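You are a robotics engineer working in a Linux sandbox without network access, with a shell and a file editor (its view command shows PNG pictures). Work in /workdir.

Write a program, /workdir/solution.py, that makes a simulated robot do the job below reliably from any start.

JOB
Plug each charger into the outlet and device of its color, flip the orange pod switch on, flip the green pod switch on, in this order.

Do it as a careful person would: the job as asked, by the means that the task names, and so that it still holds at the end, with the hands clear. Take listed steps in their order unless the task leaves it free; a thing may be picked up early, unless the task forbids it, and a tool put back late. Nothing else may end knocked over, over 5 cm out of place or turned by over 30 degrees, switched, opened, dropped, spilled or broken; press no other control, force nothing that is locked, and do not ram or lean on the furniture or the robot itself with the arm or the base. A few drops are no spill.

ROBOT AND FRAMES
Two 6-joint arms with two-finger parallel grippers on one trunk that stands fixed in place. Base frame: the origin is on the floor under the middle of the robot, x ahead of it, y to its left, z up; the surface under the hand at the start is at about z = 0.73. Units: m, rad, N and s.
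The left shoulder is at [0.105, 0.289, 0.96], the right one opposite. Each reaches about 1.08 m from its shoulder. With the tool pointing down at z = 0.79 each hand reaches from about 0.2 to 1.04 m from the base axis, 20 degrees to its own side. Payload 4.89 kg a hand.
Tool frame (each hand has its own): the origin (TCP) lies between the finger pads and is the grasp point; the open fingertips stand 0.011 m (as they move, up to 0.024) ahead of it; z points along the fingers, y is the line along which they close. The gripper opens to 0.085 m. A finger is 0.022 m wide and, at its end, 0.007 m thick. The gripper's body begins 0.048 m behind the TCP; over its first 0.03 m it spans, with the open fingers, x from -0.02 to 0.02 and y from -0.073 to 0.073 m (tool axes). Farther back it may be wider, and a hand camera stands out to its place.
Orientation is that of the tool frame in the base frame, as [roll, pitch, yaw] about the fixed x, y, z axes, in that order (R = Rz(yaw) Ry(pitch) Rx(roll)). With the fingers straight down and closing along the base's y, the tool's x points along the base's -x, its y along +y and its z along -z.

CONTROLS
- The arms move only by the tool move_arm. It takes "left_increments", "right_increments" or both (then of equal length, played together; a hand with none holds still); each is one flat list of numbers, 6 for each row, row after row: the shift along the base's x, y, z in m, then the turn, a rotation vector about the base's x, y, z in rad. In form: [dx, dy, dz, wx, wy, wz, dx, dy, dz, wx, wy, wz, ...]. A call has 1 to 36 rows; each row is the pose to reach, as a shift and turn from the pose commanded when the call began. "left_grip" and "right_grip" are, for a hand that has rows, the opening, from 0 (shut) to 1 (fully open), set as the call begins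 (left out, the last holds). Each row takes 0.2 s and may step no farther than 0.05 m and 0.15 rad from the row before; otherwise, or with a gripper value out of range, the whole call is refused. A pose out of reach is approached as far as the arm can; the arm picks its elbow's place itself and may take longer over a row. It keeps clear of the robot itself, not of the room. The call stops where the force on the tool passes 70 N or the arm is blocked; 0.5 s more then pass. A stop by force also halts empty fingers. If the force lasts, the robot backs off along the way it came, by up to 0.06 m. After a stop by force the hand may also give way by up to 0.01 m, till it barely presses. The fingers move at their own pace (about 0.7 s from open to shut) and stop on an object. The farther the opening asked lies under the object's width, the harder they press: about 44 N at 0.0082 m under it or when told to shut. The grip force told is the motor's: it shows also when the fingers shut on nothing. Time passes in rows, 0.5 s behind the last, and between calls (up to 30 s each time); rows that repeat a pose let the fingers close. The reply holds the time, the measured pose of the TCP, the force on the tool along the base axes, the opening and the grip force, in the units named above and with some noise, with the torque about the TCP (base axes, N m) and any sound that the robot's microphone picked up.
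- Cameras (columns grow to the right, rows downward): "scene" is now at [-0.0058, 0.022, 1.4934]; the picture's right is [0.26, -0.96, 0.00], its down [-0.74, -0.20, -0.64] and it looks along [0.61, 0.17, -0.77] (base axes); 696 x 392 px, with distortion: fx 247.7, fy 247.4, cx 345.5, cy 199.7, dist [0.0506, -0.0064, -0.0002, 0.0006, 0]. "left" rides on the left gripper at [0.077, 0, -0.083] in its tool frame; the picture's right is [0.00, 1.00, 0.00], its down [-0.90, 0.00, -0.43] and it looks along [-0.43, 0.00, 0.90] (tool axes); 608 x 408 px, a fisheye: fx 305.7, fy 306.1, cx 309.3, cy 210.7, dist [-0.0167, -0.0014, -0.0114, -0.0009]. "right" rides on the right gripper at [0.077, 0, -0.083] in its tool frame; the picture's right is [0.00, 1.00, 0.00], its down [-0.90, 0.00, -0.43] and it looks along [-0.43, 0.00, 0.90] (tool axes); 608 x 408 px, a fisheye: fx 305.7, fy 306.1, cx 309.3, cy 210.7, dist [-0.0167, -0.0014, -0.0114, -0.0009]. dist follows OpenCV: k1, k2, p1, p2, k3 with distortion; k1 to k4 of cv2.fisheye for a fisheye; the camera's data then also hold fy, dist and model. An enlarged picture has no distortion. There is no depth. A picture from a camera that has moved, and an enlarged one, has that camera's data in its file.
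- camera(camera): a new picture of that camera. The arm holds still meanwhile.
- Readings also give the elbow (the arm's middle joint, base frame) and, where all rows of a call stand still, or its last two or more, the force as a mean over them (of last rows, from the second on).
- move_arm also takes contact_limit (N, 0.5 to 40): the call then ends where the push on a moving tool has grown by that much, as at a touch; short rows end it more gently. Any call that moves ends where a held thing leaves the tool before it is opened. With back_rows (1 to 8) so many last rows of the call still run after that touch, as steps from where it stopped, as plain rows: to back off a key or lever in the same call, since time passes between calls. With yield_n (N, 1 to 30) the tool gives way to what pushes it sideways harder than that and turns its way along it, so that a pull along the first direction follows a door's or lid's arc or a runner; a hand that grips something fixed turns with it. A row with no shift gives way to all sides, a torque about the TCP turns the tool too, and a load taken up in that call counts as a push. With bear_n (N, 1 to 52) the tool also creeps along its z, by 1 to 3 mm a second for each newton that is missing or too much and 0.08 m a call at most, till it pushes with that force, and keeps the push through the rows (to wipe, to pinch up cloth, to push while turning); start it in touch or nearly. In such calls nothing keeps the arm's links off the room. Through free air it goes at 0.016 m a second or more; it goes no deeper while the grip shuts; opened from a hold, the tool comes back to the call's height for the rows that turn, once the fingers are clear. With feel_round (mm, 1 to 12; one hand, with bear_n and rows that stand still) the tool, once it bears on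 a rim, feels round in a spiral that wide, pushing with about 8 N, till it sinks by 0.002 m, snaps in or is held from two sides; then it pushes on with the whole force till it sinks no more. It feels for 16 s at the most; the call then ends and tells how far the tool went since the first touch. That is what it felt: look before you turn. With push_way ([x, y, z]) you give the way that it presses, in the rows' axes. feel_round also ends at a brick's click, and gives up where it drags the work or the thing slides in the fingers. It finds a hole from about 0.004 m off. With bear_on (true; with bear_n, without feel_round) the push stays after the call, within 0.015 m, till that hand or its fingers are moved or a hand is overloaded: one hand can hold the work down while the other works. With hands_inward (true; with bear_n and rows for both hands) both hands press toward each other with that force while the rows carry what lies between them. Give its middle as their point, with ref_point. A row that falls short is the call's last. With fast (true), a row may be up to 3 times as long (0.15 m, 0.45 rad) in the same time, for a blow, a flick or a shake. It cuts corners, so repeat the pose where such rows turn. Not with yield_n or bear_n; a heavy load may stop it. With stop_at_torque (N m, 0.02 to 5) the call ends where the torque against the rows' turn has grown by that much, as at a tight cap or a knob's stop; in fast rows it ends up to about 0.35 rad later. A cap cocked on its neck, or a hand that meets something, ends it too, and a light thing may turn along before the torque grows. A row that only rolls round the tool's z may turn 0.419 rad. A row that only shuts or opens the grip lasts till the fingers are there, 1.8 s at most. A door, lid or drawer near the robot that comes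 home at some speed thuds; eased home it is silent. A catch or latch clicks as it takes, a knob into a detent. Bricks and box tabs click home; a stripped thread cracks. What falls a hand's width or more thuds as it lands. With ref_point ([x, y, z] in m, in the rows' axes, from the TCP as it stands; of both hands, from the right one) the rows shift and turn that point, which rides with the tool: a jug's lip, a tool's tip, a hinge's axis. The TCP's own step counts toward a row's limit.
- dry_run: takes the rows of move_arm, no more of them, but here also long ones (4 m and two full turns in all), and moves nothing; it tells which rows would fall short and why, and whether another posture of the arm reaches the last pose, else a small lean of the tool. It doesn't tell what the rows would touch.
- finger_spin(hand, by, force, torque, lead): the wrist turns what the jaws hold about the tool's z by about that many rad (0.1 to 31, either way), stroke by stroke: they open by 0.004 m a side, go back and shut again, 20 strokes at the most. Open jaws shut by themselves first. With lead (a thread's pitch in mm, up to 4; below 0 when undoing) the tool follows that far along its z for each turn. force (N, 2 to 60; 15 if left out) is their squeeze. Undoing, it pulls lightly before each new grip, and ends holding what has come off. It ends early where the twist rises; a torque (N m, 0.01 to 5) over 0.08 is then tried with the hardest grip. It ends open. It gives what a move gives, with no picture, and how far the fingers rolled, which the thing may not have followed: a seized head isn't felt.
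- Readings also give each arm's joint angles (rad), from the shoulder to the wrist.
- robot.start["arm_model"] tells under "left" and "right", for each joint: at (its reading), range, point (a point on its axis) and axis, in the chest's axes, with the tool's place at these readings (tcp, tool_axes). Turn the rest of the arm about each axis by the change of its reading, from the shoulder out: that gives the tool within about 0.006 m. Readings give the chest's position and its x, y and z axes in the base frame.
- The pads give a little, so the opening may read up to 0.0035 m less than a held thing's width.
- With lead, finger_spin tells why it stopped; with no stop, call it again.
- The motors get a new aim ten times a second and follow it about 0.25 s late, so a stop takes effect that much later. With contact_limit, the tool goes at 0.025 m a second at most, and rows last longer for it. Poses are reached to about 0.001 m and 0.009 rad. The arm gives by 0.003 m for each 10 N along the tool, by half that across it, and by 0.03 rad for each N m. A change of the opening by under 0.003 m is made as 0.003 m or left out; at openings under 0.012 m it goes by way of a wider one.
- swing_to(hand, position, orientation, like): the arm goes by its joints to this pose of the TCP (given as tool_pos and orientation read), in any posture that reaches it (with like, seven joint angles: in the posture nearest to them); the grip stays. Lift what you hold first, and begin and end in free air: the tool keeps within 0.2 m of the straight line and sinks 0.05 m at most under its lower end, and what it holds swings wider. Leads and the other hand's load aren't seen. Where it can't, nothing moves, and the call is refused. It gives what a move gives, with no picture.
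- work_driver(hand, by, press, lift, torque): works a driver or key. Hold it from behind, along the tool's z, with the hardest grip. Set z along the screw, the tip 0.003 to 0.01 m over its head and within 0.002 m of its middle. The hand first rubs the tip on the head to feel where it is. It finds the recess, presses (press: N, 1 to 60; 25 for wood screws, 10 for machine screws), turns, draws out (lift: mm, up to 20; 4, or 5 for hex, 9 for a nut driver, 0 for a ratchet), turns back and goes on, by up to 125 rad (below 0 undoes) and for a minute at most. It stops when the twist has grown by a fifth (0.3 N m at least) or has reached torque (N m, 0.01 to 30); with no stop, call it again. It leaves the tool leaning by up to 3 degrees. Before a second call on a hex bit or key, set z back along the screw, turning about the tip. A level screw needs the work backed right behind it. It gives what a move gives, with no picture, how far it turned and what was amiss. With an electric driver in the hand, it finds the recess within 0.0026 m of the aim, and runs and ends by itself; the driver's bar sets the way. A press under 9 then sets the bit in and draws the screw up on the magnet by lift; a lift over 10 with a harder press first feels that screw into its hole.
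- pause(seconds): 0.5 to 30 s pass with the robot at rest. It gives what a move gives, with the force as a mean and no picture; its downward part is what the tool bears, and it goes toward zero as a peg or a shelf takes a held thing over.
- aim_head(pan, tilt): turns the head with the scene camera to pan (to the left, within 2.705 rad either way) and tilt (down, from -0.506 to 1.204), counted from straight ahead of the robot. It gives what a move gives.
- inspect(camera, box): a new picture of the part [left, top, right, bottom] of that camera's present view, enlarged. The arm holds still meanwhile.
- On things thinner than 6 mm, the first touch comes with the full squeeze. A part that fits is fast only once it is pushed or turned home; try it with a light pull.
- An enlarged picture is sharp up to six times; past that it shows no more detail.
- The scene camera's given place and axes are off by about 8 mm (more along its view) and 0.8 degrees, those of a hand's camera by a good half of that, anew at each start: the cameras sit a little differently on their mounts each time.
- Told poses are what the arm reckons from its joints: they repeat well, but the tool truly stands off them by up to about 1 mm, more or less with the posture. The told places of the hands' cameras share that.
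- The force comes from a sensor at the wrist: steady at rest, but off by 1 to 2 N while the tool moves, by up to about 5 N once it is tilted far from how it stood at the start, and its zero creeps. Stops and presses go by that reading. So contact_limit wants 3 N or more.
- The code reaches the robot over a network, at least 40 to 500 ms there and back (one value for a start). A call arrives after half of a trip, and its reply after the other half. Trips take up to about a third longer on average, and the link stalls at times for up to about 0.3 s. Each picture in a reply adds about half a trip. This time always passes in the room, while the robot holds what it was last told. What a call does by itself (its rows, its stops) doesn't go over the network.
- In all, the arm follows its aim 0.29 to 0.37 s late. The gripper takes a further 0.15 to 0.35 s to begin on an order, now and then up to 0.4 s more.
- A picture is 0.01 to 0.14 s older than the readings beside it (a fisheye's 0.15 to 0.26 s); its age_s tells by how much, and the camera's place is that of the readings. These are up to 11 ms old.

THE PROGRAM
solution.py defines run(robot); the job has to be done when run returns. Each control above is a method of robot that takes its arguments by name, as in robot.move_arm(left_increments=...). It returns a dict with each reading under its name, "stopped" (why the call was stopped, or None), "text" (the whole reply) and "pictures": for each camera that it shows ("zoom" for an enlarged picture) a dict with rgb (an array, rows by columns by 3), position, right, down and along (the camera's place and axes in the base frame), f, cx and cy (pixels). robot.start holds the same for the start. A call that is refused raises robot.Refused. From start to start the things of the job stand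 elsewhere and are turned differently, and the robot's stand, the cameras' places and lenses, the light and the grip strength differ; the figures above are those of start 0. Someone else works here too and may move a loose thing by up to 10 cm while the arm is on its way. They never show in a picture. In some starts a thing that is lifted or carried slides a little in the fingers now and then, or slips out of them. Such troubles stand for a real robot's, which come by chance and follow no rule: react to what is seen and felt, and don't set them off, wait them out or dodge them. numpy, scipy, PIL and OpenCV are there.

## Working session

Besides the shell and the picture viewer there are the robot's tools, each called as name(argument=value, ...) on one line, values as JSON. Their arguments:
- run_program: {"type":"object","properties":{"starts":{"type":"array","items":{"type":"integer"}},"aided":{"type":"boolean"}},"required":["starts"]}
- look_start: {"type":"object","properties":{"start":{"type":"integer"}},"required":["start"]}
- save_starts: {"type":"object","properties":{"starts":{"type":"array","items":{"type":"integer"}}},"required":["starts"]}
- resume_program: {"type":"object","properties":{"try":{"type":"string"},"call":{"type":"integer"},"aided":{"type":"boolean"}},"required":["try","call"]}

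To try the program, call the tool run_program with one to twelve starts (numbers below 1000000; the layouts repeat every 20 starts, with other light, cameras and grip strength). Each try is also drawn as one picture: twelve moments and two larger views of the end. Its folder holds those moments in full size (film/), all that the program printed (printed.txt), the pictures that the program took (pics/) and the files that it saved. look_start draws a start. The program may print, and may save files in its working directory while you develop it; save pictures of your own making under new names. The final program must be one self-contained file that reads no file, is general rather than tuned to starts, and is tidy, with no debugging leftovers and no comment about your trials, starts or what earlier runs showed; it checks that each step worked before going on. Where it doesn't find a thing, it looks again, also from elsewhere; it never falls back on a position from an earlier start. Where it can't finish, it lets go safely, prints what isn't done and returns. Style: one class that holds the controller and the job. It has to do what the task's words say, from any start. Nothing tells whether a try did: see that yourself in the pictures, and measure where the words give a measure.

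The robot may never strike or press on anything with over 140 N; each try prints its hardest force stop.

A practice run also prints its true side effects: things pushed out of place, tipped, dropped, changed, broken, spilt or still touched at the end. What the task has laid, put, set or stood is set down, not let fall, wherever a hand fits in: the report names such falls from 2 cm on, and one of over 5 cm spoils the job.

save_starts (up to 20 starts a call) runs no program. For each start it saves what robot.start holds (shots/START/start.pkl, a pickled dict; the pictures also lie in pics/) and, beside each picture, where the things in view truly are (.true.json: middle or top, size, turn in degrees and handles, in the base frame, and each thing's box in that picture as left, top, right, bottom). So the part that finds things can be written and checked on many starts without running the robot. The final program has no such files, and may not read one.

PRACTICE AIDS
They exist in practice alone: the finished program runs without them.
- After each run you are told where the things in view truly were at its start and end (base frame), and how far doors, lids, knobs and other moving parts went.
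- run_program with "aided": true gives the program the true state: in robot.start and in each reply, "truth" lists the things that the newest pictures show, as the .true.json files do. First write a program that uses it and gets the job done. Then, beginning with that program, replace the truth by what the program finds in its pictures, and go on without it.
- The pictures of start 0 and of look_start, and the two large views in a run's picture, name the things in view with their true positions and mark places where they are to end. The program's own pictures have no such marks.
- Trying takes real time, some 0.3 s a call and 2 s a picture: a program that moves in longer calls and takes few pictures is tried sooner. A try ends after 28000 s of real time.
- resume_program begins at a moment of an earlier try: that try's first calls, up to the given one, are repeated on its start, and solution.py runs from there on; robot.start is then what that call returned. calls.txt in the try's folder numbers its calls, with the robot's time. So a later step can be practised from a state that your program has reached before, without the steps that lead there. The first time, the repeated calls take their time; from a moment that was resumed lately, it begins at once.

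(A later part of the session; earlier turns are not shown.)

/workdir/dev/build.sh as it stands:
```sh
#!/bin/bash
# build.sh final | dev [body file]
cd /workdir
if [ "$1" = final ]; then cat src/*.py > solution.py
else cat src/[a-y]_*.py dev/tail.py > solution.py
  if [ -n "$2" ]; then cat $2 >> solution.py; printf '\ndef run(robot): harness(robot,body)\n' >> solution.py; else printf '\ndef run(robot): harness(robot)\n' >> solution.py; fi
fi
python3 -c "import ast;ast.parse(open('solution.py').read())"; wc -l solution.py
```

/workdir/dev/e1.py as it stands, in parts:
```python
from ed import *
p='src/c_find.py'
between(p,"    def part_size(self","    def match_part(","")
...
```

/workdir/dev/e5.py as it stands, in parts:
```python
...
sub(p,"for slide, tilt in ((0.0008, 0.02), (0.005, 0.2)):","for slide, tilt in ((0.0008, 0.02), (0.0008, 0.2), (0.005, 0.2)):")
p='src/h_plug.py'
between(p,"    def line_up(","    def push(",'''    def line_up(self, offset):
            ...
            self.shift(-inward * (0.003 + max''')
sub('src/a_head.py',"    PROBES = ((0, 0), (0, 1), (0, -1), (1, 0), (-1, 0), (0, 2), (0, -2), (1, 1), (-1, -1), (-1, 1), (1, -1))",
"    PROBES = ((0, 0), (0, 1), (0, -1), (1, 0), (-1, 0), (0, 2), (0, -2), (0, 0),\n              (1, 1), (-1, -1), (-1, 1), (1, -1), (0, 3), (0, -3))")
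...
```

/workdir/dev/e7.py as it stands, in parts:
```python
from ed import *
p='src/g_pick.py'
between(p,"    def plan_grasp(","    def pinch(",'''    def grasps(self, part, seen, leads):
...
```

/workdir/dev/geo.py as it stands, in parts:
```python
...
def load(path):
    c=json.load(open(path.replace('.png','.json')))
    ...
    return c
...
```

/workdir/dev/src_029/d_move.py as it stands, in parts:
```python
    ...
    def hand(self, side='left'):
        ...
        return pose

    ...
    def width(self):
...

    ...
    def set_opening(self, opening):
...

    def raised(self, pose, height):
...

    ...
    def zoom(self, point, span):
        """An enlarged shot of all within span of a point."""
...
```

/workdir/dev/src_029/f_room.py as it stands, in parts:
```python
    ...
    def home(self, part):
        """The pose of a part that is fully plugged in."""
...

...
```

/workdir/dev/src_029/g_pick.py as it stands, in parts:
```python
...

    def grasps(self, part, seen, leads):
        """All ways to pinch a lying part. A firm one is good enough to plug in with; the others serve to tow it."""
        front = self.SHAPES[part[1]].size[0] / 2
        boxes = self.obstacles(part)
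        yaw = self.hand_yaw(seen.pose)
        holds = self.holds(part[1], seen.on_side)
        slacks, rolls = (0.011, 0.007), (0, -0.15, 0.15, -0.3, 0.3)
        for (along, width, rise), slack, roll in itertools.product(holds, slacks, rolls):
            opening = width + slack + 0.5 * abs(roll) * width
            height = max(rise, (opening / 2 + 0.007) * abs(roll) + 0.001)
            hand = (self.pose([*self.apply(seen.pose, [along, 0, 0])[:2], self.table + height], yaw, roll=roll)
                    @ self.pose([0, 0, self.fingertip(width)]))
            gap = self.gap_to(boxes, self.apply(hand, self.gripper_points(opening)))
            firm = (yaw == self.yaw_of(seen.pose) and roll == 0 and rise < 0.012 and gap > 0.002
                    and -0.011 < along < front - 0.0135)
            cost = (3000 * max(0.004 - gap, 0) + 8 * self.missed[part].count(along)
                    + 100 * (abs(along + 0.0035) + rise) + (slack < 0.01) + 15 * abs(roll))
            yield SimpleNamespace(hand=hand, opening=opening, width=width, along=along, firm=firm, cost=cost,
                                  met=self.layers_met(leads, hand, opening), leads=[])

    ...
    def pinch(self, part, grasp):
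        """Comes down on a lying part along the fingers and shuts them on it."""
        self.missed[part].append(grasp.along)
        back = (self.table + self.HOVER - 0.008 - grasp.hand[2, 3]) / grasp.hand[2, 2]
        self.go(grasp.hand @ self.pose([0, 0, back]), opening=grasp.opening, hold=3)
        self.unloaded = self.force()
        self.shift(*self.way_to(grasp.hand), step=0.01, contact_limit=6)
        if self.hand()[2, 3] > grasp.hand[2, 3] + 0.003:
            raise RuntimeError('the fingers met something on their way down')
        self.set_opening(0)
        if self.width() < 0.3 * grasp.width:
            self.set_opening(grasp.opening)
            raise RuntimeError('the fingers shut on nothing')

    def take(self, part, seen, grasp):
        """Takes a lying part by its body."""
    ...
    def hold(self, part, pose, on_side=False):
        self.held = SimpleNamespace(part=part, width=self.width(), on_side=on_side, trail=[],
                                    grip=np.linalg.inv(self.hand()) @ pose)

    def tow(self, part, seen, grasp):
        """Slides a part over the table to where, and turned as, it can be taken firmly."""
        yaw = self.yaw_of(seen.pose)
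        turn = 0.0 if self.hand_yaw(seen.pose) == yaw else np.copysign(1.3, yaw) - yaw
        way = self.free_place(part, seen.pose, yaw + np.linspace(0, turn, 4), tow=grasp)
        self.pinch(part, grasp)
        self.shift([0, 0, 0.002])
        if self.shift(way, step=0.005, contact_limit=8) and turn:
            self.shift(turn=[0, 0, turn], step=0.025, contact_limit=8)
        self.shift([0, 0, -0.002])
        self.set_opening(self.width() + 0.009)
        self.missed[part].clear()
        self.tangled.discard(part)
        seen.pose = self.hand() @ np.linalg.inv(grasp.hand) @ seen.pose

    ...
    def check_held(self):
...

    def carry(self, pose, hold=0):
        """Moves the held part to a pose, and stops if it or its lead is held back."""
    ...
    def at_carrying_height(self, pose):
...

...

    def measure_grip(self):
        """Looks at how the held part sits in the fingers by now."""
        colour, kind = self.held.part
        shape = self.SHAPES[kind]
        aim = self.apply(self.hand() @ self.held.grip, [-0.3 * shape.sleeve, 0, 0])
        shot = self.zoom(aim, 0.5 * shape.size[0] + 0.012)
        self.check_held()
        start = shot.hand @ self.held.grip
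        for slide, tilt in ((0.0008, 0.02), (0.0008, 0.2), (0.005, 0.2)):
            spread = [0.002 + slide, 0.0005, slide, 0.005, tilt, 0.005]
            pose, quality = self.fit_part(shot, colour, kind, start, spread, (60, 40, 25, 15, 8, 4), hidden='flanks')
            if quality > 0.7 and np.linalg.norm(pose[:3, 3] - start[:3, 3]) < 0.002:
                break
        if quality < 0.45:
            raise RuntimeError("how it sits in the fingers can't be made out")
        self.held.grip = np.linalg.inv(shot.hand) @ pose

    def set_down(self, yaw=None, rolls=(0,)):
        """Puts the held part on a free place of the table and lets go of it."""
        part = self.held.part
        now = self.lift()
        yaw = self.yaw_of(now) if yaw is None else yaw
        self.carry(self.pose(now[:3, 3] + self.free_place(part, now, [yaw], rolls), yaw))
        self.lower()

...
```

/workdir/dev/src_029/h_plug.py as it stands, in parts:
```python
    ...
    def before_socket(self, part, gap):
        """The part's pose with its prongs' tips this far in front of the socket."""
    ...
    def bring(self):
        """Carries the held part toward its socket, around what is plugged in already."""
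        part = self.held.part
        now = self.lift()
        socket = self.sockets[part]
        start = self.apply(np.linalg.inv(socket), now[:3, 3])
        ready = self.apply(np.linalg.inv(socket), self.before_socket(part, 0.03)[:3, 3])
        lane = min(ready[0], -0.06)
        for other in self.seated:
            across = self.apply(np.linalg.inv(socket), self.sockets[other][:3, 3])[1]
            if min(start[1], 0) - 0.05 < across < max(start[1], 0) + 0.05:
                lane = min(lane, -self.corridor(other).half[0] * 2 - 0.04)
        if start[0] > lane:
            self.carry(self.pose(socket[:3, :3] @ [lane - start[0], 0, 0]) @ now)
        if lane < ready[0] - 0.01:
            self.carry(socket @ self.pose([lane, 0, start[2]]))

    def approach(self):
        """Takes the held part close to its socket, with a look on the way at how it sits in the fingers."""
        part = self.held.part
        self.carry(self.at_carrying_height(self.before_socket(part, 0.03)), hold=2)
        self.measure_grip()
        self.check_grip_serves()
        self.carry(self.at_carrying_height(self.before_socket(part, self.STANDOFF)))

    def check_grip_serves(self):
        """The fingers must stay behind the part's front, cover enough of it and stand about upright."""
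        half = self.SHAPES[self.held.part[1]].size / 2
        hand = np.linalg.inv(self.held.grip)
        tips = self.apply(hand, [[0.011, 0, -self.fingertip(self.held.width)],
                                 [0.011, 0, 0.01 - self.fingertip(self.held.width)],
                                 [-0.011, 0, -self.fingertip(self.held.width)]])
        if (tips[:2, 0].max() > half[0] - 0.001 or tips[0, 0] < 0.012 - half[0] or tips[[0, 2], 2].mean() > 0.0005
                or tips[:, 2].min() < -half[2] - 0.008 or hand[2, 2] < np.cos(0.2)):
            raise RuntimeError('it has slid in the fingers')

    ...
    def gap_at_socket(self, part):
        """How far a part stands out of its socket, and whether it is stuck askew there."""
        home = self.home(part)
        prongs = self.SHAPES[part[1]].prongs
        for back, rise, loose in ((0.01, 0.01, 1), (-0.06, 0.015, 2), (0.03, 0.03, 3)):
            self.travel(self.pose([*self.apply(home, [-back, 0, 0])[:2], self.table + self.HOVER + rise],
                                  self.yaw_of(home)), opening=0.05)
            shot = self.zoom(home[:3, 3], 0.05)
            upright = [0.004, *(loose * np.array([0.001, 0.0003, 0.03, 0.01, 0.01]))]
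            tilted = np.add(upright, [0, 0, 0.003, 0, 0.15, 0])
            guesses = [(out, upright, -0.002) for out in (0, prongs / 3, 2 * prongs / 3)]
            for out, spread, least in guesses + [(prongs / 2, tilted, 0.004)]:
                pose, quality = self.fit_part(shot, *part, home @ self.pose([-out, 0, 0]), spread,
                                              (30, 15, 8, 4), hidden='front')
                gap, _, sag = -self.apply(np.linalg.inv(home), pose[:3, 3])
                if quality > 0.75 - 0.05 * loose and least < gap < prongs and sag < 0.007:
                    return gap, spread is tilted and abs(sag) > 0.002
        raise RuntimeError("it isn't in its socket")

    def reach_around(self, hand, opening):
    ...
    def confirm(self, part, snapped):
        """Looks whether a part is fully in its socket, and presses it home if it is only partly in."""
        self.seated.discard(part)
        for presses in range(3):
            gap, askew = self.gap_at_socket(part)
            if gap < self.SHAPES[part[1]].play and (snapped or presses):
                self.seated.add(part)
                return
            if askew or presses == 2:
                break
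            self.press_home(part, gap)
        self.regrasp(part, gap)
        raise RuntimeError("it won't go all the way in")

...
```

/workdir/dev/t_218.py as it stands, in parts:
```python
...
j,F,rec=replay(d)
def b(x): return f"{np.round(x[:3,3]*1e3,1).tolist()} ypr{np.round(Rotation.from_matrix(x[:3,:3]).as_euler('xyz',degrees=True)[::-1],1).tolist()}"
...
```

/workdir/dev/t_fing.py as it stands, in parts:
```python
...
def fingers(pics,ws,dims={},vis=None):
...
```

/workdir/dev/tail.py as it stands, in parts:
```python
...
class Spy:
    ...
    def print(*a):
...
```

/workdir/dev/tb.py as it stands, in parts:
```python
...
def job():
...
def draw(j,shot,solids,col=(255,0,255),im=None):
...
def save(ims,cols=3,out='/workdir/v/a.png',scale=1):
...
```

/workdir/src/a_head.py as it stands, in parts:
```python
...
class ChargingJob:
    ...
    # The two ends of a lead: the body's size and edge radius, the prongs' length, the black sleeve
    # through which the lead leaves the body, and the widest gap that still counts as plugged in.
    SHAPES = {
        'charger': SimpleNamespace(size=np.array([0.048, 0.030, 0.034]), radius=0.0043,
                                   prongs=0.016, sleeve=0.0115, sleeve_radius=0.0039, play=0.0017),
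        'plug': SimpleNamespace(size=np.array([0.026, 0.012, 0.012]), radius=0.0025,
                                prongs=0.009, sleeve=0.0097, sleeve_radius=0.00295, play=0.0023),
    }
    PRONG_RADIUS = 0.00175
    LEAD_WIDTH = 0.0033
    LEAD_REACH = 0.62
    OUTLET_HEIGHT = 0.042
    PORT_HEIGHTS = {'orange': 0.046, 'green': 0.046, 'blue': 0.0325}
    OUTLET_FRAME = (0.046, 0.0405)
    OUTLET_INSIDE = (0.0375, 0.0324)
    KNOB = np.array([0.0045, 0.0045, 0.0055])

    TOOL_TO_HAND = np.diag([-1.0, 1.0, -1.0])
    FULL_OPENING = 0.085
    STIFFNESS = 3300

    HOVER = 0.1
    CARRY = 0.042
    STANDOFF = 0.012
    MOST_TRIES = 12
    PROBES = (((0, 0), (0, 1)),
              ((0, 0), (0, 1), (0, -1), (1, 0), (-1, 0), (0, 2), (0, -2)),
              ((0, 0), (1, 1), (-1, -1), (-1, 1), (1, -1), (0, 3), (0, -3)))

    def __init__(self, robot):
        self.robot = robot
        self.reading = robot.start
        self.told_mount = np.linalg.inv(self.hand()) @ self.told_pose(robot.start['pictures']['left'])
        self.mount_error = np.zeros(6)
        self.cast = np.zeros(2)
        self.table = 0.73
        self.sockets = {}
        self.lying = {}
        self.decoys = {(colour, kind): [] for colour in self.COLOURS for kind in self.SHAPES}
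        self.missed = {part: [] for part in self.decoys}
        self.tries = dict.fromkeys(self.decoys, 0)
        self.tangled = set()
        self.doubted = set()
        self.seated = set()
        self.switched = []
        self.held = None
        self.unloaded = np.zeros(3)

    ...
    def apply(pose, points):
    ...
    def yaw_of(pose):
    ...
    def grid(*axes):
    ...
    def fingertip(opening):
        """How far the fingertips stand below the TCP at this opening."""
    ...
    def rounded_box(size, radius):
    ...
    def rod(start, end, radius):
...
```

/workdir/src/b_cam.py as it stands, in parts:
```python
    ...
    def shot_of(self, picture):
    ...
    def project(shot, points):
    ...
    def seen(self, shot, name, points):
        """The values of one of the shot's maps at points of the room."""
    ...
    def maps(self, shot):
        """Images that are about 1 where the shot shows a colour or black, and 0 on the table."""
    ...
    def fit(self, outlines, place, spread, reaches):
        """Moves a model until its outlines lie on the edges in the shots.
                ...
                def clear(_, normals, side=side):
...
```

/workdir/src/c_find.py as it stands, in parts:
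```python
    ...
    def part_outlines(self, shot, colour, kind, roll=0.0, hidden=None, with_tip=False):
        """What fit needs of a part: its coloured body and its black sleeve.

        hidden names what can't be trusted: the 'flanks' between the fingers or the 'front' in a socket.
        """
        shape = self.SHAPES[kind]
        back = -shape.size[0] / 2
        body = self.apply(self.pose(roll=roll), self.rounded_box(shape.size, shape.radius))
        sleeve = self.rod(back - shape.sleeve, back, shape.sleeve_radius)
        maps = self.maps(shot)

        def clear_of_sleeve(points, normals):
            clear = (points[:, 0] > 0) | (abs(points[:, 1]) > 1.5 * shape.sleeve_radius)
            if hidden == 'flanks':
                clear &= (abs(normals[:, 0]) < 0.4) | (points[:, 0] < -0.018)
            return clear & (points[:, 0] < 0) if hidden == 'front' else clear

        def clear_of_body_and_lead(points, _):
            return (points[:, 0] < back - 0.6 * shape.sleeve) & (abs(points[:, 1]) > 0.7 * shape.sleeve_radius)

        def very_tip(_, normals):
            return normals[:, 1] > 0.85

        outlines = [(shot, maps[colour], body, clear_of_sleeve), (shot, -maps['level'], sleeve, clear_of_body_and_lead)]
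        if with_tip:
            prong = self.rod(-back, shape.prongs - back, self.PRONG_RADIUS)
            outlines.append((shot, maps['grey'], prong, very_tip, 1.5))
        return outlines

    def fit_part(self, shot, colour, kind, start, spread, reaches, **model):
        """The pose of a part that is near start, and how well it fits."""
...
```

```bash
cd /workdir && python3 - <<'E'
def sub(p,a,b):
    s=open(p).read(); assert s.count(a)==1,(p,a); open(p,'w').write(s.replace(a,b))
sub('src/a_head.py',"    PRONG_RADIUS = 0.00175\n","    TIP_RADIUS = 0.00135\n")
sub('src/c_find.py',"self.PRONG_RADIUS","self.TIP_RADIUS")
s=open('src/g_pick.py').read()
a=s.index("    def measure_grip(self):"); b=s.index("    def set_down(")
s=s[:a]+'''    def fit_held(self, shot, colour, kind, start):
        """The pose of a part between the fingers, and how well it fits: as it was, or else tilted or slid.

        A plug's tilt shows best in how far its tip stands out, where the tip is seen against the table.
        """
        shape = self.SHAPES[kind]
        tip = shape.size[0] / 2 + shape.prongs
        beside_tip = self.apply(start, self.grid([tip - 0.002, tip + 0.002], [-0.0035, 0.0035], [0]))
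        with_tip = kind == 'plug' and self.seen(shot, 'grey', beside_tip).max() < 0.5
        guesses = [(start, 0.0008, 0.02, 0), (start, 0.0008, 0.2, 0.04), (start, 0.005, 0.2, 0.06)]
        guesses += [(self.raised(start, rise) @ self.pose(pitch=pitch), 0.003, 0.1, 0.08)
                    for rise in (0, 0.003) for pitch in (-0.17, 0.17)]
        fits = []
        for guess, slide, tilt, doubt in guesses:
            pose, quality = self.fit_part(shot, colour, kind, guess, [0.002 + slide, 0.0005, slide, 0.005, tilt, 0.005],
                                          (60, 40, 25, 15, 8, 4), hidden='flanks', with_tip=with_tip)
            strained = np.linalg.norm(pose[:3, 3] - guess[:3, 3]) > 2.5 * slide
            fits.append((quality - doubt - 0.1 * strained, pose, quality))
            if fits[-1][0] > 0.9:
                break
        return max(fits, key=lambda fit: fit[0])[1:]

    def measure_grip(self):
        """Looks at how the held part sits in the fingers by now."""
        colour, kind = self.held.part
        shape = self.SHAPES[kind]
        aim = self.apply(self.hand() @ self.held.grip, [-0.2 * shape.sleeve, 0, 0])
        shot = self.zoom(aim, 0.5 * shape.size[0] + 0.012)
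        self.check_held()
        pose, quality = self.fit_held(shot, colour, kind, shot.hand @ self.held.grip)
        if quality < 0.45:
            raise RuntimeError("how it sits in the fingers can't be made out")
        self.held.grip = np.linalg.inv(shot.hand) @ pose

'''+s[b:]
open('src/g_pick.py','w').write(s)
E
cd dev; cat > t_held3.py <<'E'
from tb import *
import pickle,sys
from multiprocessing import Pool
A=[o for o in pickle.load(open('held.pkl','rb')) if o['held'] is not None and o['truth'] and int(o['run'][:3])>=18 and not o['run'].startswith(('023','024','025','026','027'))]
pit=lambda p:-np.degrees(np.arcsin(p[2,0]))
def one(o):
    j=job(); j.mount_error=o['mount']; j.cast=o['cast']; j.table=o['table']; s=j.shot_of(load(o['file']))
    n=[0,False]; fp=j.fit_part
    def w(*a,**k): n[0]+=1; n[1]=k['with_tip']; return fp(*a,**k)
    j.fit_part=w; t=time.process_time()
    p,q=j.fit_held(s,*o['part'],o['start']); p0,q0=o['outs'][-1]
    return dict(run=o['run'],n=o['n'],part=o['part'],low=o['start'][2,3]<0.76,tip=n[1],fits=n[0],q=q,q0=q0,e=pit(p)-o['truth'][2],e0=pit(p0)-o['truth'][2],tr=o['truth'][2],d=(p[:3,3]-o['truth'][0])*1e3,d0=(p0[:3,3]-o['truth'][0])*1e3,t=time.process_time()-t)
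if __name__=='__main__':
    cv2.setNumThreads(1)
    with Pool(2) as P: R=P.map(one,[o for o in A if o['part'][1] in sys.argv[1:]],8)
    for kind in sys.argv[1:]:
      for low in (True,False):
       for tip in (True,False):
        r=[x for x in R if x['part'][1]==kind and x['low']==low and x['tip']==tip]
        if not r: continue
        f=lambda k:np.array([x[k] for x in r])
        print(kind,'low' if low else 'high','tip' if tip else '-',len(r),'q',np.percentile(f('q'),[5,50]).round(2),'old',np.percentile(f('q0'),[5,50]).round(2),'pitch rms %.2f max %.1f old %.2f max %.1f'%(np.sqrt((f('e')**2).mean()),abs(f('e')).max(),np.sqrt((f('e0')**2).mean()),abs(f('e0')).max()),'z %.2f±%.2f old %.2f±%.2f'%(f('d')[:,2].mean(),f('d')[:,2].std(),f('d0')[:,2].mean(),f('d0')[:,2].std()),'fits %.1f t %.1f'%(f('fits').mean(),f('t').mean()))
    for x in R:
        if max(abs(x['e']),abs(x['e0']))>3 or abs(x['d']-x['d0']).max()>1: print(x['run'],x['n'],*x['part'],x['low'],x['tip'],x['fits'],'true',x['tr'],'e %.1f q %.2f'%(x['e'],x['q']),x['d'].round(1),'| old %.1f q %.2f'%(x['e0'],x['q0']),x['d0'].round(1))
E
time python3 t_held3.py plug charger
```

```text
plug low tip 112 q [0.92 1.  ] old [0.84 0.97] pitch rms 0.28 max 1.4 old 0.50 max 4.3 z -0.29±1.09 old 0.14±1.34 fits 1.3 t 0.1
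plug high tip 5 q [0.8  0.87] old [0.81 0.87] pitch rms 1.36 max 3.0 old 0.90 max 1.4 z -0.58±2.26 old 0.53±0.74 fits 4.6 t 0.1
plug high - 104 q [0.83 0.92] old [0.77 0.89] pitch rms 1.48 max 5.3 old 0.95 max 5.8 z 0.53±0.95 old 0.76±0.91 fits 4.2 t 0.1
charger low - 117 q [0.85 0.98] old [0.85 0.98] pitch rms 0.23 max 0.7 old 0.23 max 0.7 z -0.09±0.70 old -0.09±0.70 fits 2.0 t 0.1
charger high - 109 q [0.87 0.98] old [0.86 0.98] pitch rms 0.45 max 1.4 old 0.75 max 5.6 z 0.08±0.74 old 0.09±0.75 fits 1.7 t 0.1
018_start105 52 blue plug False False 2 true 0 e 3.6 q 0.95 [0.7 0.4 0. ] | old 1.0 q 0.76 [ 0.5  0.4 -0.1]
018_start110 41 orange plug True True 7 true 0 e 1.4 q 0.80 [ 0.6 -1.6 -1.1] | old 0.6 q 0.76 [ 0.2 -0.5  0.1]
018_start110 50 blue plug False False 7 true 0 e 4.4 q 0.97 [ 0.1 -0.1  1.6] | old 0.7 q 0.86 [ 0.7 -0.1  0.6]
018_start111 49 blue plug False False 2 true 0 e 3.2 q 0.95 [-0.   0.2  0.5] | old 1.0 q 0.84 [-0.1  0.1  0.2]
019_start109 26 orange charger False False 3 true -2 e -0.0 q 1.00 [-1.6 -0.4 -0.1] | old 5.6 q 0.78 [-1.8 -0.4  1. ]
019_start122 56 blue plug False False 7 true -2 e 5.1 q 0.92 [-1.5 -0.4  1.3] | old 3.1 q 0.84 [-1.7 -0.4  1.3]
019_start125 39 orange plug True True 3 true 0 e -1.1 q 1.00 [ 1.4 -1.6 -1.1] | old 0.2 q 1.00 [ 0.6 -0.5  0.5]
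020_start142 48 blue plug False False 2 true 0 e 3.2 q 0.95 [ 0.6  0.6 -0.6] | old 1.1 q 0.95 [ 0.9  0.6 -1.1]
020_start157 51 blue plug False False 7 true 0 e 3.5 q 0.94 [-0.6  0.6  2.2] | old -0.4 q 0.76 [-0.1  0.6  2.2]
021_start166 72 green plug False False 1 true -6 e 5.3 q 0.92 [-1.3 -0.1  2.7] | old 5.8 q 0.89 [-1.2 -0.1  2.6]
021_start166 76 blue plug False False 7 true -1 e 5.1 q 0.95 [-1.3 -0.4  2.2] | old 0.3 q 0.78 [-0.2 -0.5  1.8]
021_start171 52 orange plug True True 3 true 0 e 0.4 q 1.00 [ 0.5 -3.  -2.8] | old -4.3 q 0.74 [ 1.  -4.7 -5.4]
021_start171 53 orange plug False True 7 true 4 e -3.0 q 0.80 [ 2.8 -0.8 -5.1] | old 1.4 q 0.87 [ 0.2 -0.5 -0.9]
021_start171 55 orange plug True True 3 true 1 e 0.2 q 1.00 [ 2.3  0.  -3.2] | old -1.2 q 0.71 [ 4.3 -0.  -5.6]
021_start171 64 green plug False False 3 true 0 e 1.7 q 1.00 [ 1.4 -0.2 -1.6] | old 2.0 q 1.00 [ 0.4 -0.1 -0.4]
real	0m25.148s
user	0m43.368s
sys	0m5.345s
```

```bash
cd /workdir/dev; cat > t_held4.py <<'E'
from t_held3 import *
ims=[]
for key in sys.argv[1:]:
    run,n=key.split(':'); o=[o for o in A if o['run']==run and o['n']==int(n)][0]
    j=job(); j.mount_error=o['mount']; j.cast=o['cast']; j.table=o['table']; s=j.shot_of(load(o['file']))
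    fp=j.fit_part
    def w(*a,**k):
        p,q=fp(*a,**k); print('   ',((p[:3,3]-o['truth'][0])*1e3).round(1),'pitch %.1f q %.2f'%(pit(p),q)); return p,q
    j.fit_part=w; print(key,'start',((o['start'][:3,3]-o['truth'][0])*1e3).round(1),'pitch %.1f'%pit(o['start']),'true',o['truth'][2])
    p,q=j.fit_held(s,*o['part'],o['start']); sh=j.SHAPES['plug']
    im=draw(j,s,[j.apply(p,x) for x in (j.rounded_box(sh.size,sh.radius),j.rod(-0.013-sh.sleeve,-0.013,sh.sleeve_radius),j.rod(0.013,0.022,0.00135))],(255,255,0))
    ims.append(im[:,170:-170])
save(ims,5,scale=0.9)
E
python3 t_held4.py 021_start171:52 021_start171:53 021_start171:55 019_start125:39 018_start110:41
```

```text
021_start171:52 start [ 1.2 -3.7 -5.7] pitch -0.0 true 0
    [ 1.  -5.  -5.3] pitch -0.3 q 0.77
    [ 1.  -5.  -5.3] pitch -0.4 q 0.77
    [ 0.5 -3.  -2.8] pitch 0.4 q 1.00
021_start171:53 start [ 3.1 -0.7 -5.9] pitch -0.0 true 4
    [ 3.2 -0.8 -5.8] pitch 0.4 q 0.58
    [ 3.1 -0.9 -5.5] pitch 0.8 q 0.72
    [ 2.2 -0.8 -4. ] pitch 2.2 q 0.70
    [ 2.8 -0.8 -5.1] pitch 1.0 q 0.80
    [ 2.2 -0.8 -3.8] pitch 2.5 q 0.74
    [ 2.4 -0.8 -1.6] pitch -7.3 q 0.55
    [ 1.8 -0.7 -3.2] pitch 3.2 q 0.80
021_start171:55 start [ 2.6  0.1 -6. ] pitch 0.1 true 1
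    [ 4.2 -0.1 -5.5] pitch 0.5 q 0.89
    [ 4.1 -0.1 -5.4] pitch 0.5 q 0.89
    [ 2.3  0.  -3.2] pitch 1.2 q 1.00
019_start125:39 start [ 0.9 -1.3  0.6] pitch -0.0 true 0
    [ 0.7 -0.7  0.2] pitch -0.6 q 0.90
    [ 0.7 -0.7  0.2] pitch -0.8 q 0.90
    [ 1.4 -1.6 -1.1] pitch -1.1 q 1.00
018_start110:41 start [-0.2 -0.9  0.4] pitch -0.0 true 0
    [ 0.4 -0.9  0.1] pitch -0.6 q 0.67
    [0.  0.3 0.4] pitch -3.6 q 0.73
    [-0.   0.3  0.4] pitch -3.5 q 0.76
    [-0.   0.3  0.4] pitch -3.7 q 0.72
    [ 0.6 -1.6 -1.1] pitch 1.4 q 0.80
    [-0.5  1.4  1.6] pitch -3.3 q 0.68
    [-0.1  0.2  1.3] pitch 4.3 q 0.77
```

View /workdir/v/a.png

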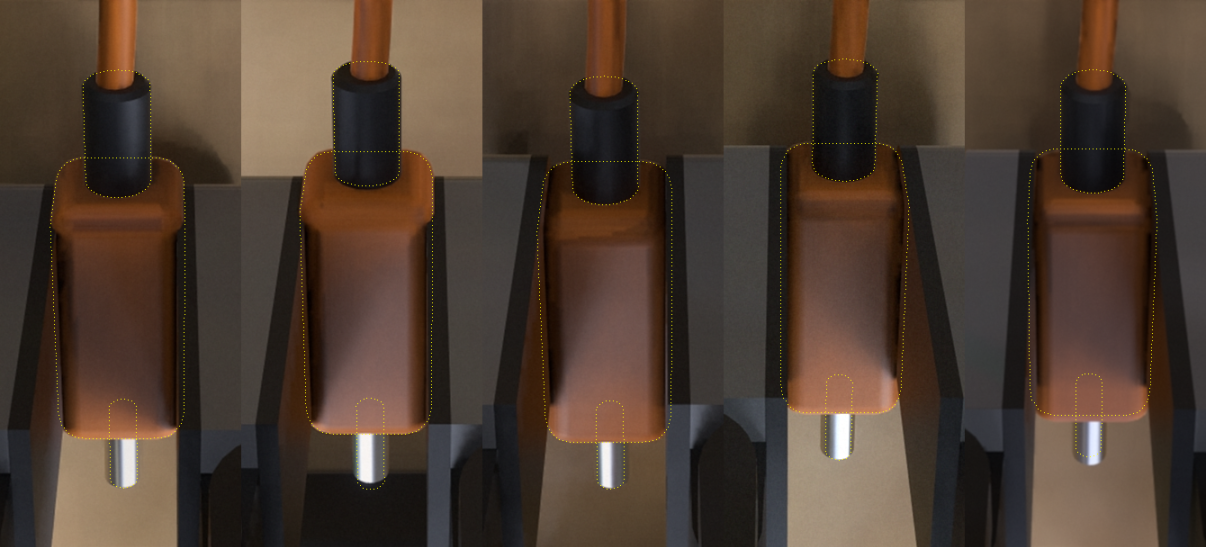

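```bash
cd /workdir/dev; cat > t_seat.py <<'E'
from tb import *
import pickle
A=[o for o in pickle.load(open('held.pkl','rb')) if o['held'] is None and o['truth'] and int(o['run'][:3])>=18 and not o['run'].startswith(('023','024','025','026','027'))]
if __name__=='__main__':
  for kind in ('plug','charger'):
    R=[]
    for o in A:
        if o['part'][1]!=kind or o['part'] not in o['sockets']: continue
        j=job(); j.sockets=o['sockets']; home=j.home(o['part'])
        if np.linalg.norm(o['truth'][0]-home[:3,3])>0.0022: continue
        p,q=o['outs'][-1]; l=np.linalg.inv(home)@p
        R.append((-l[0,3]*1e3,abs(l[1,3])*1e3,abs(np.degrees(j.yaw_of(l))),q,len(o['outs']),o['run'],o['n'],o['part'][0]))
    X=np.array([r[:5] for r in R]); print(kind,len(R)); print(np.percentile(X,[0,1,5,50,95,99,100],axis=0).round(2))
    for r in R:
        if r[1]>1 or r[2]>2.5 or r[3]<0.7: print(np.round(r[:5],2),r[5:])
E
python3 t_seat.py; grep -h "^> confirm.*False" ../runs/01[6-9]*/log.txt ../runs/02[01]*/log.txt | sort | uniq -c
```

```text
plug 163
[[-0.84  0.    0.    0.76  1.  ]
 [-0.78  0.    0.    0.78  1.  ]
 [-0.65  0.01  0.02  0.84  1.  ]
 [ 0.25  0.12  0.21  0.97  1.  ]
 [ 1.05  0.47  0.65  1.    1.  ]
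 [ 1.44  0.67  0.83  1.    1.  ]
 [ 1.58  0.88  1.98  1.    1.  ]]
charger 159
[[-0.59  0.    0.    0.8   1.  ]
 [-0.45  0.01  0.    0.82  1.  ]
 [-0.3   0.03  0.01  0.86  1.  ]
 [ 0.16  0.18  0.16  0.98  1.  ]
 [ 1.01  0.48  0.58  1.    1.  ]
 [ 2.57  0.7   1.38  1.    1.  ]
 [ 2.73  0.98  1.56  1.    1.  ]]
      2 > confirm ((blue charger) False)
      1 > confirm ((blue plug) False)
      2 > confirm ((green charger) False)
      3 > confirm ((green plug) False)
      2 > confirm ((orange charger) False)
      2 > confirm ((orange plug) False)
```

```bash
cd /workdir && python3 - <<'E'
def sub(p,a,b):
    p='src/'+p; s=open(p).read(); assert s.count(a)==1,(p,a); open(p,'w').write(s.replace(a,b))
# tip only against the table
sub('g_pick.py',"""self.seen(shot, 'grey', beside_tip).max() < 0.5""","""self.seen(shot, 'wood', beside_tip).min() > 0.3""")
# look farther back for plugs
sub('h_plug.py',"""        \"\"\"Takes the held part close to its socket, with a look on the way at how it sits in the fingers.\"\"\"
        part = self.held.part
        self.carry(self.at_carrying_height(self.before_socket(part, 0.03)), hold=2)
""","""        \"\"\"Takes the held part close to its socket, with a look on the way at how it sits in the fingers.\"\"\"
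        part = self.held.part
        self.carry(self.at_carrying_height(self.before_socket(part, self.LOOK_GAPS[part[1]])), hold=2)
""")
sub('h_plug.py',"self.before_socket(part, 0.03)[:3, 3])","self.before_socket(part, self.LOOK_GAPS[part[1]])[:3, 3])")
sub('a_head.py',"    STANDOFF = 0.012\n","    LOOK_GAPS = {'charger': 0.03, 'plug': 0.08}\n    STANDOFF = 0.012\n")
sub('h_plug.py',"[0.011, 0, 0.01 - self.fingertip(self.held.width)]","[0.011, 0, 0.025 - self.fingertip(self.held.width)]")
sub('h_plug.py',"np.cos(0.2)","np.cos(0.3)")
# askew
sub('h_plug.py',"""                gap, _, sag = -self.apply(np.linalg.inv(home), pose[:3, 3])
                if quality > 0.75 - 0.05 * loose and least < gap < prongs and sag < 0.007:
                    return gap, spread is tilted and abs(sag) > 0.002
""","""                gap, _, sag = -self.apply(np.linalg.inv(home), pose[:3, 3])
                if quality > 0.75 - 0.05 * loose and least < gap < prongs and sag < 0.007:
                    swerve = self.yaw_of(pose) - self.yaw_of(home)
                    return gap, abs(swerve) > 0.065 or (spread is tilted and abs(sag) > 0.002)
""")
sub('h_plug.py',"if gap < self.SHAPES[part[1]].play and (snapped or presses):","if gap < self.SHAPES[part[1]].play and not askew and (snapped or presses):")
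# lean
sub('a_head.py',"        self.tangled = set()\n","        self.bad_pinches = dict.fromkeys(self.decoys, 0)\n        self.tangled = set()\n")
sub('g_pick.py',"""    def grasps(self, part, seen, leads):
""","""    def lean(self, part):
        \"\"\"The hand's roll for taking a part. A plug that stood on an edge in the pinch is taken aslant next.\"\"\"
        return (0, 0.3, -0.3)[self.bad_pinches[part] % 3] if part[1] == 'plug' else 0

    def grasps(self, part, seen, leads):
""")
sub('g_pick.py',"and roll == 0 and rise","and roll == self.lean(part) and rise")
sub('g_pick.py',"100 * (abs(along + 0.0035) + rise) + (slack < 0.01) + 15 * abs(roll))","100 * (abs(along + 0.0055) + rise) + (slack < 0.01) + 15 * abs(roll - self.lean(part)))")
sub('g_pick.py',"""            self.set_opening(grasp.opening)
            raise RuntimeError(f'the fingers shut on {1000 * width:.0f} mm')
        self.missed[part].clear()
""","""            self.set_opening(grasp.opening)
            self.bad_pinches[part] += 1
            raise RuntimeError(f'the fingers shut on {1000 * width:.0f} mm')
""")
sub('g_pick.py',"""        self.held = SimpleNamespace(part=part, width=self.width(), on_side=on_side, trail=[],
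                                    grip=np.linalg.inv(self.hand()) @ pose)
""","""        \"\"\"Notes that a part which lay at this pose is now in the hand, squared and centred by the pads.\"\"\"
        lay = np.linalg.inv(self.hand()) @ pose
        self.held = SimpleNamespace(part=part, width=self.width(), on_side=on_side, trail=[],
                                    grip=self.pose(lay[:3, 3] * [1, 0, 1], pitch=-np.arcsin(lay[2, 0])))
""")
sub('g_pick.py',"yaw + np.linspace(0, turn, 4), tow=grasp)","yaw + np.linspace(0, turn, 4), [self.lean(part)], tow=grasp)")
E
sed -i 's/self\.missed\b/self.pinched/g' src/*.py; grep -n "pinched\[" src/*.py | head; grep -n "self.pinched =" src/*.py
cd dev; python3 t_held3.py plug | head -4; cat > t_218d.py <<'E'
from tb import *
import t_218 as T
j=job(); j.told_mount=T.j.told_mount; j.mount_error=T.j.mount_error; j.cast=T.j.cast; j.table=T.j.table; j.sockets=T.j.sockets
S=lambda i:j.shot_of(load(T.F[i])); part=('green','plug')
for seq,x,z in (((49,50,51),0.004,-0.0213),((100,101),0.009,-0.0223),((109,110),0.009,-0.019)):
    g=j.pose([x,0,z])
    for i in seq:
        s=S(i); fp=CJ.fit_part; n=[]
        j.fit_part=lambda *a,**k:(n.append(k.get('with_tip')),fp(j,*a,**k))[1]
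        p,q=j.fit_held(s,*part,s.hand@g); g=np.linalg.inv(s.hand)@p; print(i,T.b(g),round(q,2),n[0],len(n))
j.travel=lambda *a,**k:None
for seq in ((52,53),(54,55,56),(65,66,67)):
    it=iter(seq); j.zoom=lambda *a:S(next(it)); print(j.gap_at_socket(part))
E
python3 t_218d.py; cat b_wrong.py
```

```text
src/g_pick.py:94:            cost = (3000 * max(0.004 - gap, 0) + 8 * self.pinched[part].count(along)
src/g_pick.py:115:        self.pinched[part].append(grasp.along)
src/g_pick.py:158:        self.pinched[part].clear()
src/a_head.py:62:        self.pinched = {part: [] for part in self.decoys}
plug low tip 111 q [0.92 1.  ] old [0.84 0.97] pitch rms 0.29 max 1.4 old 0.50 max 4.3 z -0.29±1.10 old 0.14±1.34 fits 1.3 t 0.1
plug low - 1 q [1. 1.] old [0.95 0.95] pitch rms 0.56 max 0.6 old 0.41 max 0.4 z 0.13±0.00 old 0.07±0.00 fits 2.0 t 0.1
plug high - 109 q [0.81 0.92] old [0.77 0.89] pitch rms 1.46 max 5.3 old 0.95 max 5.8 z 0.51±0.95 old 0.75±0.91 fits 4.2 t 0.1
018_start105 52 blue plug False False 2 true 0 e 3.6 q 0.95 [0.7 0.4 0. ] | old 1.0 q 0.76 [ 0.5  0.4 -0.1]
49 [5.4, -0.1, -18.3] ypr[0.0, 8.3, -0.0] 1.0 False 7
50 [4.9, -0.0, -17.6] ypr[-0.1, 8.4, -0.0] 0.96 True 1
51 [4.7, -0.0, -17.3] ypr[-0.1, 8.4, -0.0] 0.97 False 1
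100 [8.3, 0.0, -18.5] ypr[0.0, -15.8, -0.0] 0.94 False 7
101 [8.0, -0.0, -18.1] ypr[0.0, -15.8, -0.0] 0.95 False 1
109 [11.9, 0.2, -15.7] ypr[-0.0, 3.0, -0.0] 0.94 False 7
110 [9.7, 0.2, -14.3] ypr[-0.1, -5.0, -0.0] 0.95 False 7
(np.float64(0.0010720795477063838), True)
(np.float64(0.006623127491724112), True)
(np.float64(0.006488542450239998), True)
def body(job):
    measure=job.measure_grip; n={}
    def off():
        measure(); part=job.held.part; n[part]=n.get(part,0)+1
        if n[part]==2 and part[1]=='charger': job.held.grip=job.held.grip@job.pose([0,0,0.004],pitch=0.13)
        if n[part]==2 and part==('orange','plug'): job.held.grip=job.held.grip@job.pose([0,0,0.003],pitch=0.15)
        if n[part]==2 and part==('green','plug'): job.held.grip=job.held.grip@job.pose([0,0,-0.003],pitch=-0.15)
        if n[part]==2 and part==('blue','plug'): job.held.grip=job.held.grip@job.pose([0.004,0,0.003])
    job.measure_grip=off
    ChargingJob.run(job)
```

```bash
cd /workdir/dev; cat > t_218e.py <<'E'
from tb import *
import t_218 as T
j=job(); j.told_mount=T.j.told_mount; j.mount_error=T.j.mount_error; j.cast=T.j.cast
ims=[]
for i in (49,50):
    s=j.shot_of(load(T.F[i])); P=j.apply(s.hand@j.pose([0.004,0,-0.0213]),j.grid([0.02,0.024],[-0.0035,0.0035],[0]))
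    print(j.project(s,P).reshape(-1,2).round(),j.seen(s,'wood',P).ravel().round(2),j.seen(s,'grey',P).ravel().round(2))
    for n in ('wood','grey'): ims.append(np.repeat(j.maps(s)[n][:,150:-150,None]*255,3,2).astype(np.uint8))
save(ims,4,scale=0.7)
E
python3 t_218e.py
```

```text
[[270. 481.]
 [344. 481.]
 [271. 513.]
 [344. 513.]] [0. 0. 1. 1.] [1. 1. 0. 0.]
[[267. 477.]
 [342. 478.]
 [268. 510.]
 [341. 510.]] [0.   0.   1.   0.58] [1.   1.   0.02 0.  ]
```

View /workdir/v/a.png

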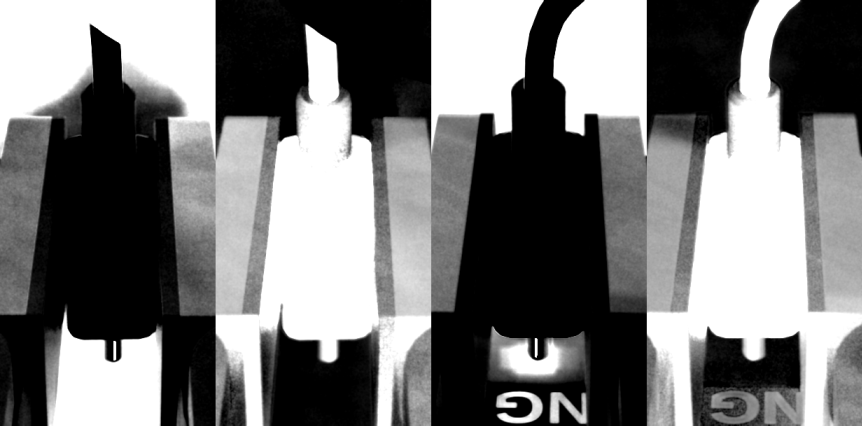

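```bash
cd /workdir && python3 - <<'E'
def sub(p,a,b):
    p='src/'+p; s=open(p).read(); assert s.count(a)==1,(p,a); open(p,'w').write(s.replace(a,b))
sub('g_pick.py',"[tip - 0.002, tip + 0.002]","[tip + 0.001, tip + 0.004]")
sub('g_pick.py',"""[-0.2 * shape.sleeve, 0, 0])
        shot = self.zoom(aim, 0.5 * shape.size[0] + 0.012)""","""[-0.15 * shape.sleeve, 0, 0])
        shot = self.zoom(aim, 0.5 * shape.size[0] + 0.013)""")
E
cd dev; python3 t_218d.py | head -7; python3 t_held3.py plug | head -3
cat > b_lean.py <<'E'
def body(job):
    # orange plug: leaning pinch; green plug: other lean; blue plug: a wrong tilt at its first socket approach
    job.bad_pinches['orange','plug']=1; job.bad_pinches['green','plug']=2
    measure=job.measure_grip; n={}
    def off():
        part=job.held.part; n[part]=n.get(part,0)+1
        if part[1]=='plug' and part[0]=='green' and n[part] in (2,):
            measure(); job.held.grip=job.held.grip@job.pose([0.022,0,0])@job.pose(pitch=-0.27)@job.pose([-0.022,0,0]); job.check_grip_serves=lambda:None
        else:
            job.__dict__.pop('check_grip_serves',None); measure()
    job.measure_grip=off
    ChargingJob.run(job)
E
cd ..; dev/build.sh dev dev/b_lean.py
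```

```text
49 [5.5, -0.0, -18.4] ypr[0.1, 8.3, -0.0] 1.0 True 3
50 [4.2, 0.1, -16.7] ypr[-0.0, 9.0, -0.1] 0.98 True 3
51 [4.0, 0.1, -16.4] ypr[0.0, 9.3, -0.1] 0.97 False 1
100 [8.3, 0.0, -18.5] ypr[0.0, -15.8, -0.0] 0.94 False 7
101 [8.0, -0.0, -18.1] ypr[0.0, -15.8, -0.0] 0.95 False 1
109 [11.9, 0.2, -15.7] ypr[-0.0, 3.0, -0.0] 0.94 False 7
110 [9.7, 0.2, -14.3] ypr[-0.1, -5.0, -0.0] 0.95 False 7
plug low tip 111 q [0.92 1.  ] old [0.84 0.97] pitch rms 0.29 max 1.4 old 0.50 max 4.3 z -0.29±1.10 old 0.14±1.34 fits 1.3 t 0.1
plug low - 1 q [1. 1.] old [0.95 0.95] pitch rms 0.56 max 0.6 old 0.41 max 0.4 z 0.13±0.00 old 0.07±0.00 fits 2.0 t 0.1
plug high tip 2 q [0.84 0.87] old [0.86 0.86] pitch rms 0.55 max 0.8 old 0.22 max 0.3 z 1.16±0.08 old 1.46±0.18 fits 7.0 t 0.2
1575 solution.py
```

run_program(starts=[218,198], aided=true)

```text
start 218: the program ran to its end; ended at 607 s after 353 calls; force stops 0; side effects: none; picture: runs/032_start218/film.png
truly, at the start (base frame, m): orange charger lead middle [0.651, 0.232, 0.733]; orange charger middle [0.679, 0.49, 0.747], turned -19.0 degrees; orange charger plug middle [0.673, -0.016, 0.736], turned -163.0 degrees; green charger lead middle [0.604, 0.283, 0.733]; green charger middle [0.589, 0.531, 0.747], turned -9.0 degrees; green charger plug middle [0.668, 0.055, 0.736], turned -153.0 degrees; blue charger lead middle [0.429, 0.136, 0.733]; blue charger middle [0.465, 0.37, 0.747], turned -21.0 degrees; blue charger plug middle [0.444, -0.088, 0.736], turned -165.0 degrees; yellow gear middle [0.624, -0.242, 0.752], turned -90.0 degrees; receiver module middle [0.678, -0.25, 0.755], turned -90.0 degrees; white gear middle [0.624, -0.31, 0.752], turned -90.0 degrees; drive housing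 middle [0.525, -0.32, 0.751], turned -90.0 degrees; battery pack middle [0.678, -0.31, 0.756], turned -90.0 degrees; red shaft gear middle [0.624, -0.378, 0.77], turned -90.0 degrees; drive motor middle [0.678, -0.37, 0.755], turned -90.0 degrees
truly, at the end (base frame, m): orange charger lead middle [0.567, 0.363, 0.738]; orange charger middle [0.698, 0.535, 0.771], turned -90.0 degrees; orange charger plug middle [0.635, 0.184, 0.738], turned -89.0 degrees; green charger lead middle [0.542, 0.354, 0.739]; green charger middle [0.698, 0.45, 0.772], turned -90.0 degrees; green charger plug middle [0.607, 0.166, 0.738], turned -139.0 degrees; blue charger lead middle [0.536, 0.228, 0.739]; blue charger middle [0.697, 0.365, 0.772], turned -90.0 degrees; blue charger plug middle [0.454, 0.018, 0.736], turned 171.0 degrees; charging chart middle [0.904, 0.26, 0.863], turned -90.0 degrees; red shaft gear middle [0.624, -0.378, 0.77], turned -90.0 degrees; drive housing middle [0.525, -0.32, 0.751], turned -90.0 degrees
truly, parts that move: orange pod switch slides from 0 (shut) to 6 (open) mm: -0 at the start, -0 to -0 on the way, -0 at the end; green pod switch slides from 0 (shut) to 6 (open) mm: -0 at the start, -0 to -0 on the way, -0 at the end
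orange plug: it slipped out of the fingers; trying again
orange plug: it has slid in the fingers; trying again
green plug: the fingers met something on their way down; trying again
orange plug: it has slid in the fingers; trying again
orange plug: it has slid in the fingers; trying again
orange plug: it has slid in the fingers; trying again
orange plug: it has slid in the fingers; trying again
orange plug: it has slid in the fingers; trying again
orange plug: it has slid in the fingers; trying again
orange plug: it has slid in the fingers; trying again
stopping: the orange plug won't go in
not done: plugging in the orange plug, plugging in the green plug, plugging in the blue plug, switching on the orange pod, switching on the green pod
seated 3 switched []

start 198: the program ran to its end; ended at 548 s after 364 calls; force stops 0; side effects: none; picture: runs/032_start198/film.png
truly, at the start (base frame, m): orange charger lead middle [0.651, 0.232, 0.733]; orange charger middle [0.679, 0.49, 0.747], turned -19.0 degrees; orange charger plug middle [0.673, -0.016, 0.736], turned -163.0 degrees; green charger lead middle [0.604, 0.283, 0.733]; green charger middle [0.589, 0.531, 0.747], turned -9.0 degrees; green charger plug middle [0.668, 0.055, 0.736], turned -153.0 degrees; blue charger lead middle [0.429, 0.136, 0.733]; blue charger middle [0.465, 0.37, 0.747], turned -21.0 degrees; blue charger plug middle [0.444, -0.088, 0.736], turned -165.0 degrees; yellow gear middle [0.624, -0.242, 0.752], turned -90.0 degrees; receiver module middle [0.678, -0.25, 0.755], turned -90.0 degrees; white gear middle [0.624, -0.31, 0.752], turned -90.0 degrees; battery pack middle [0.678, -0.31, 0.756], turned -90.0 degrees; drive housing middle [0.525, -0.32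, 0.751], turned -90.0 degrees
truly, at the end (base frame, m): orange charger lead middle [0.654, 0.342, 0.742]; orange charger middle [0.698, 0.535, 0.772], turned -90.0 degrees; orange charger plug middle [0.705, 0.186, 0.776], turned -90.0 degrees; green charger lead middle [0.641, 0.297, 0.746]; green charger middle [0.698, 0.45, 0.772], turned -90.0 degrees; green charger plug middle [0.706, 0.107, 0.776], turned -93.0 degrees; blue charger lead middle [0.626, 0.179, 0.745]; blue charger middle [0.698, 0.365, 0.771], turned -90.0 degrees; blue charger plug middle [0.705, -0.01, 0.763], turned -90.0 degrees; green pod switch middle [0.748, 0.102, 0.789], slid to 0.006 (shut 0.0, open 0.006); charging chart middle [0.904, 0.26, 0.863], turned -90.0 degrees; red shaft gear middle [0.624, -0.378, 0.77], turned -90.0 degrees; receiver module middle [0.678, -0.25, 0.755], turned -90.0 degrees; drive housing middle [0.525, -0.32, 0.751], turned -90.0 degrees
truly, parts that move: red mailer right inner wall turns from 90 (shut) to 0 (open) degrees: 0 at the start, 0 to 0 on the way, 0 at the end; orange pod switch slides from 0 (shut) to 6 (open) mm: -0 at the start, -0 to 6 on the way, 6 at the end; green pod switch slides from 0 (shut) to 6 (open) mm: -0 at the start, -0 to 6 on the way, 6 at the end
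orange plug: it has slid in the fingers; trying again
orange plug: it has slid in the fingers; trying again
seated 6 switched ['orange', 'green']
```

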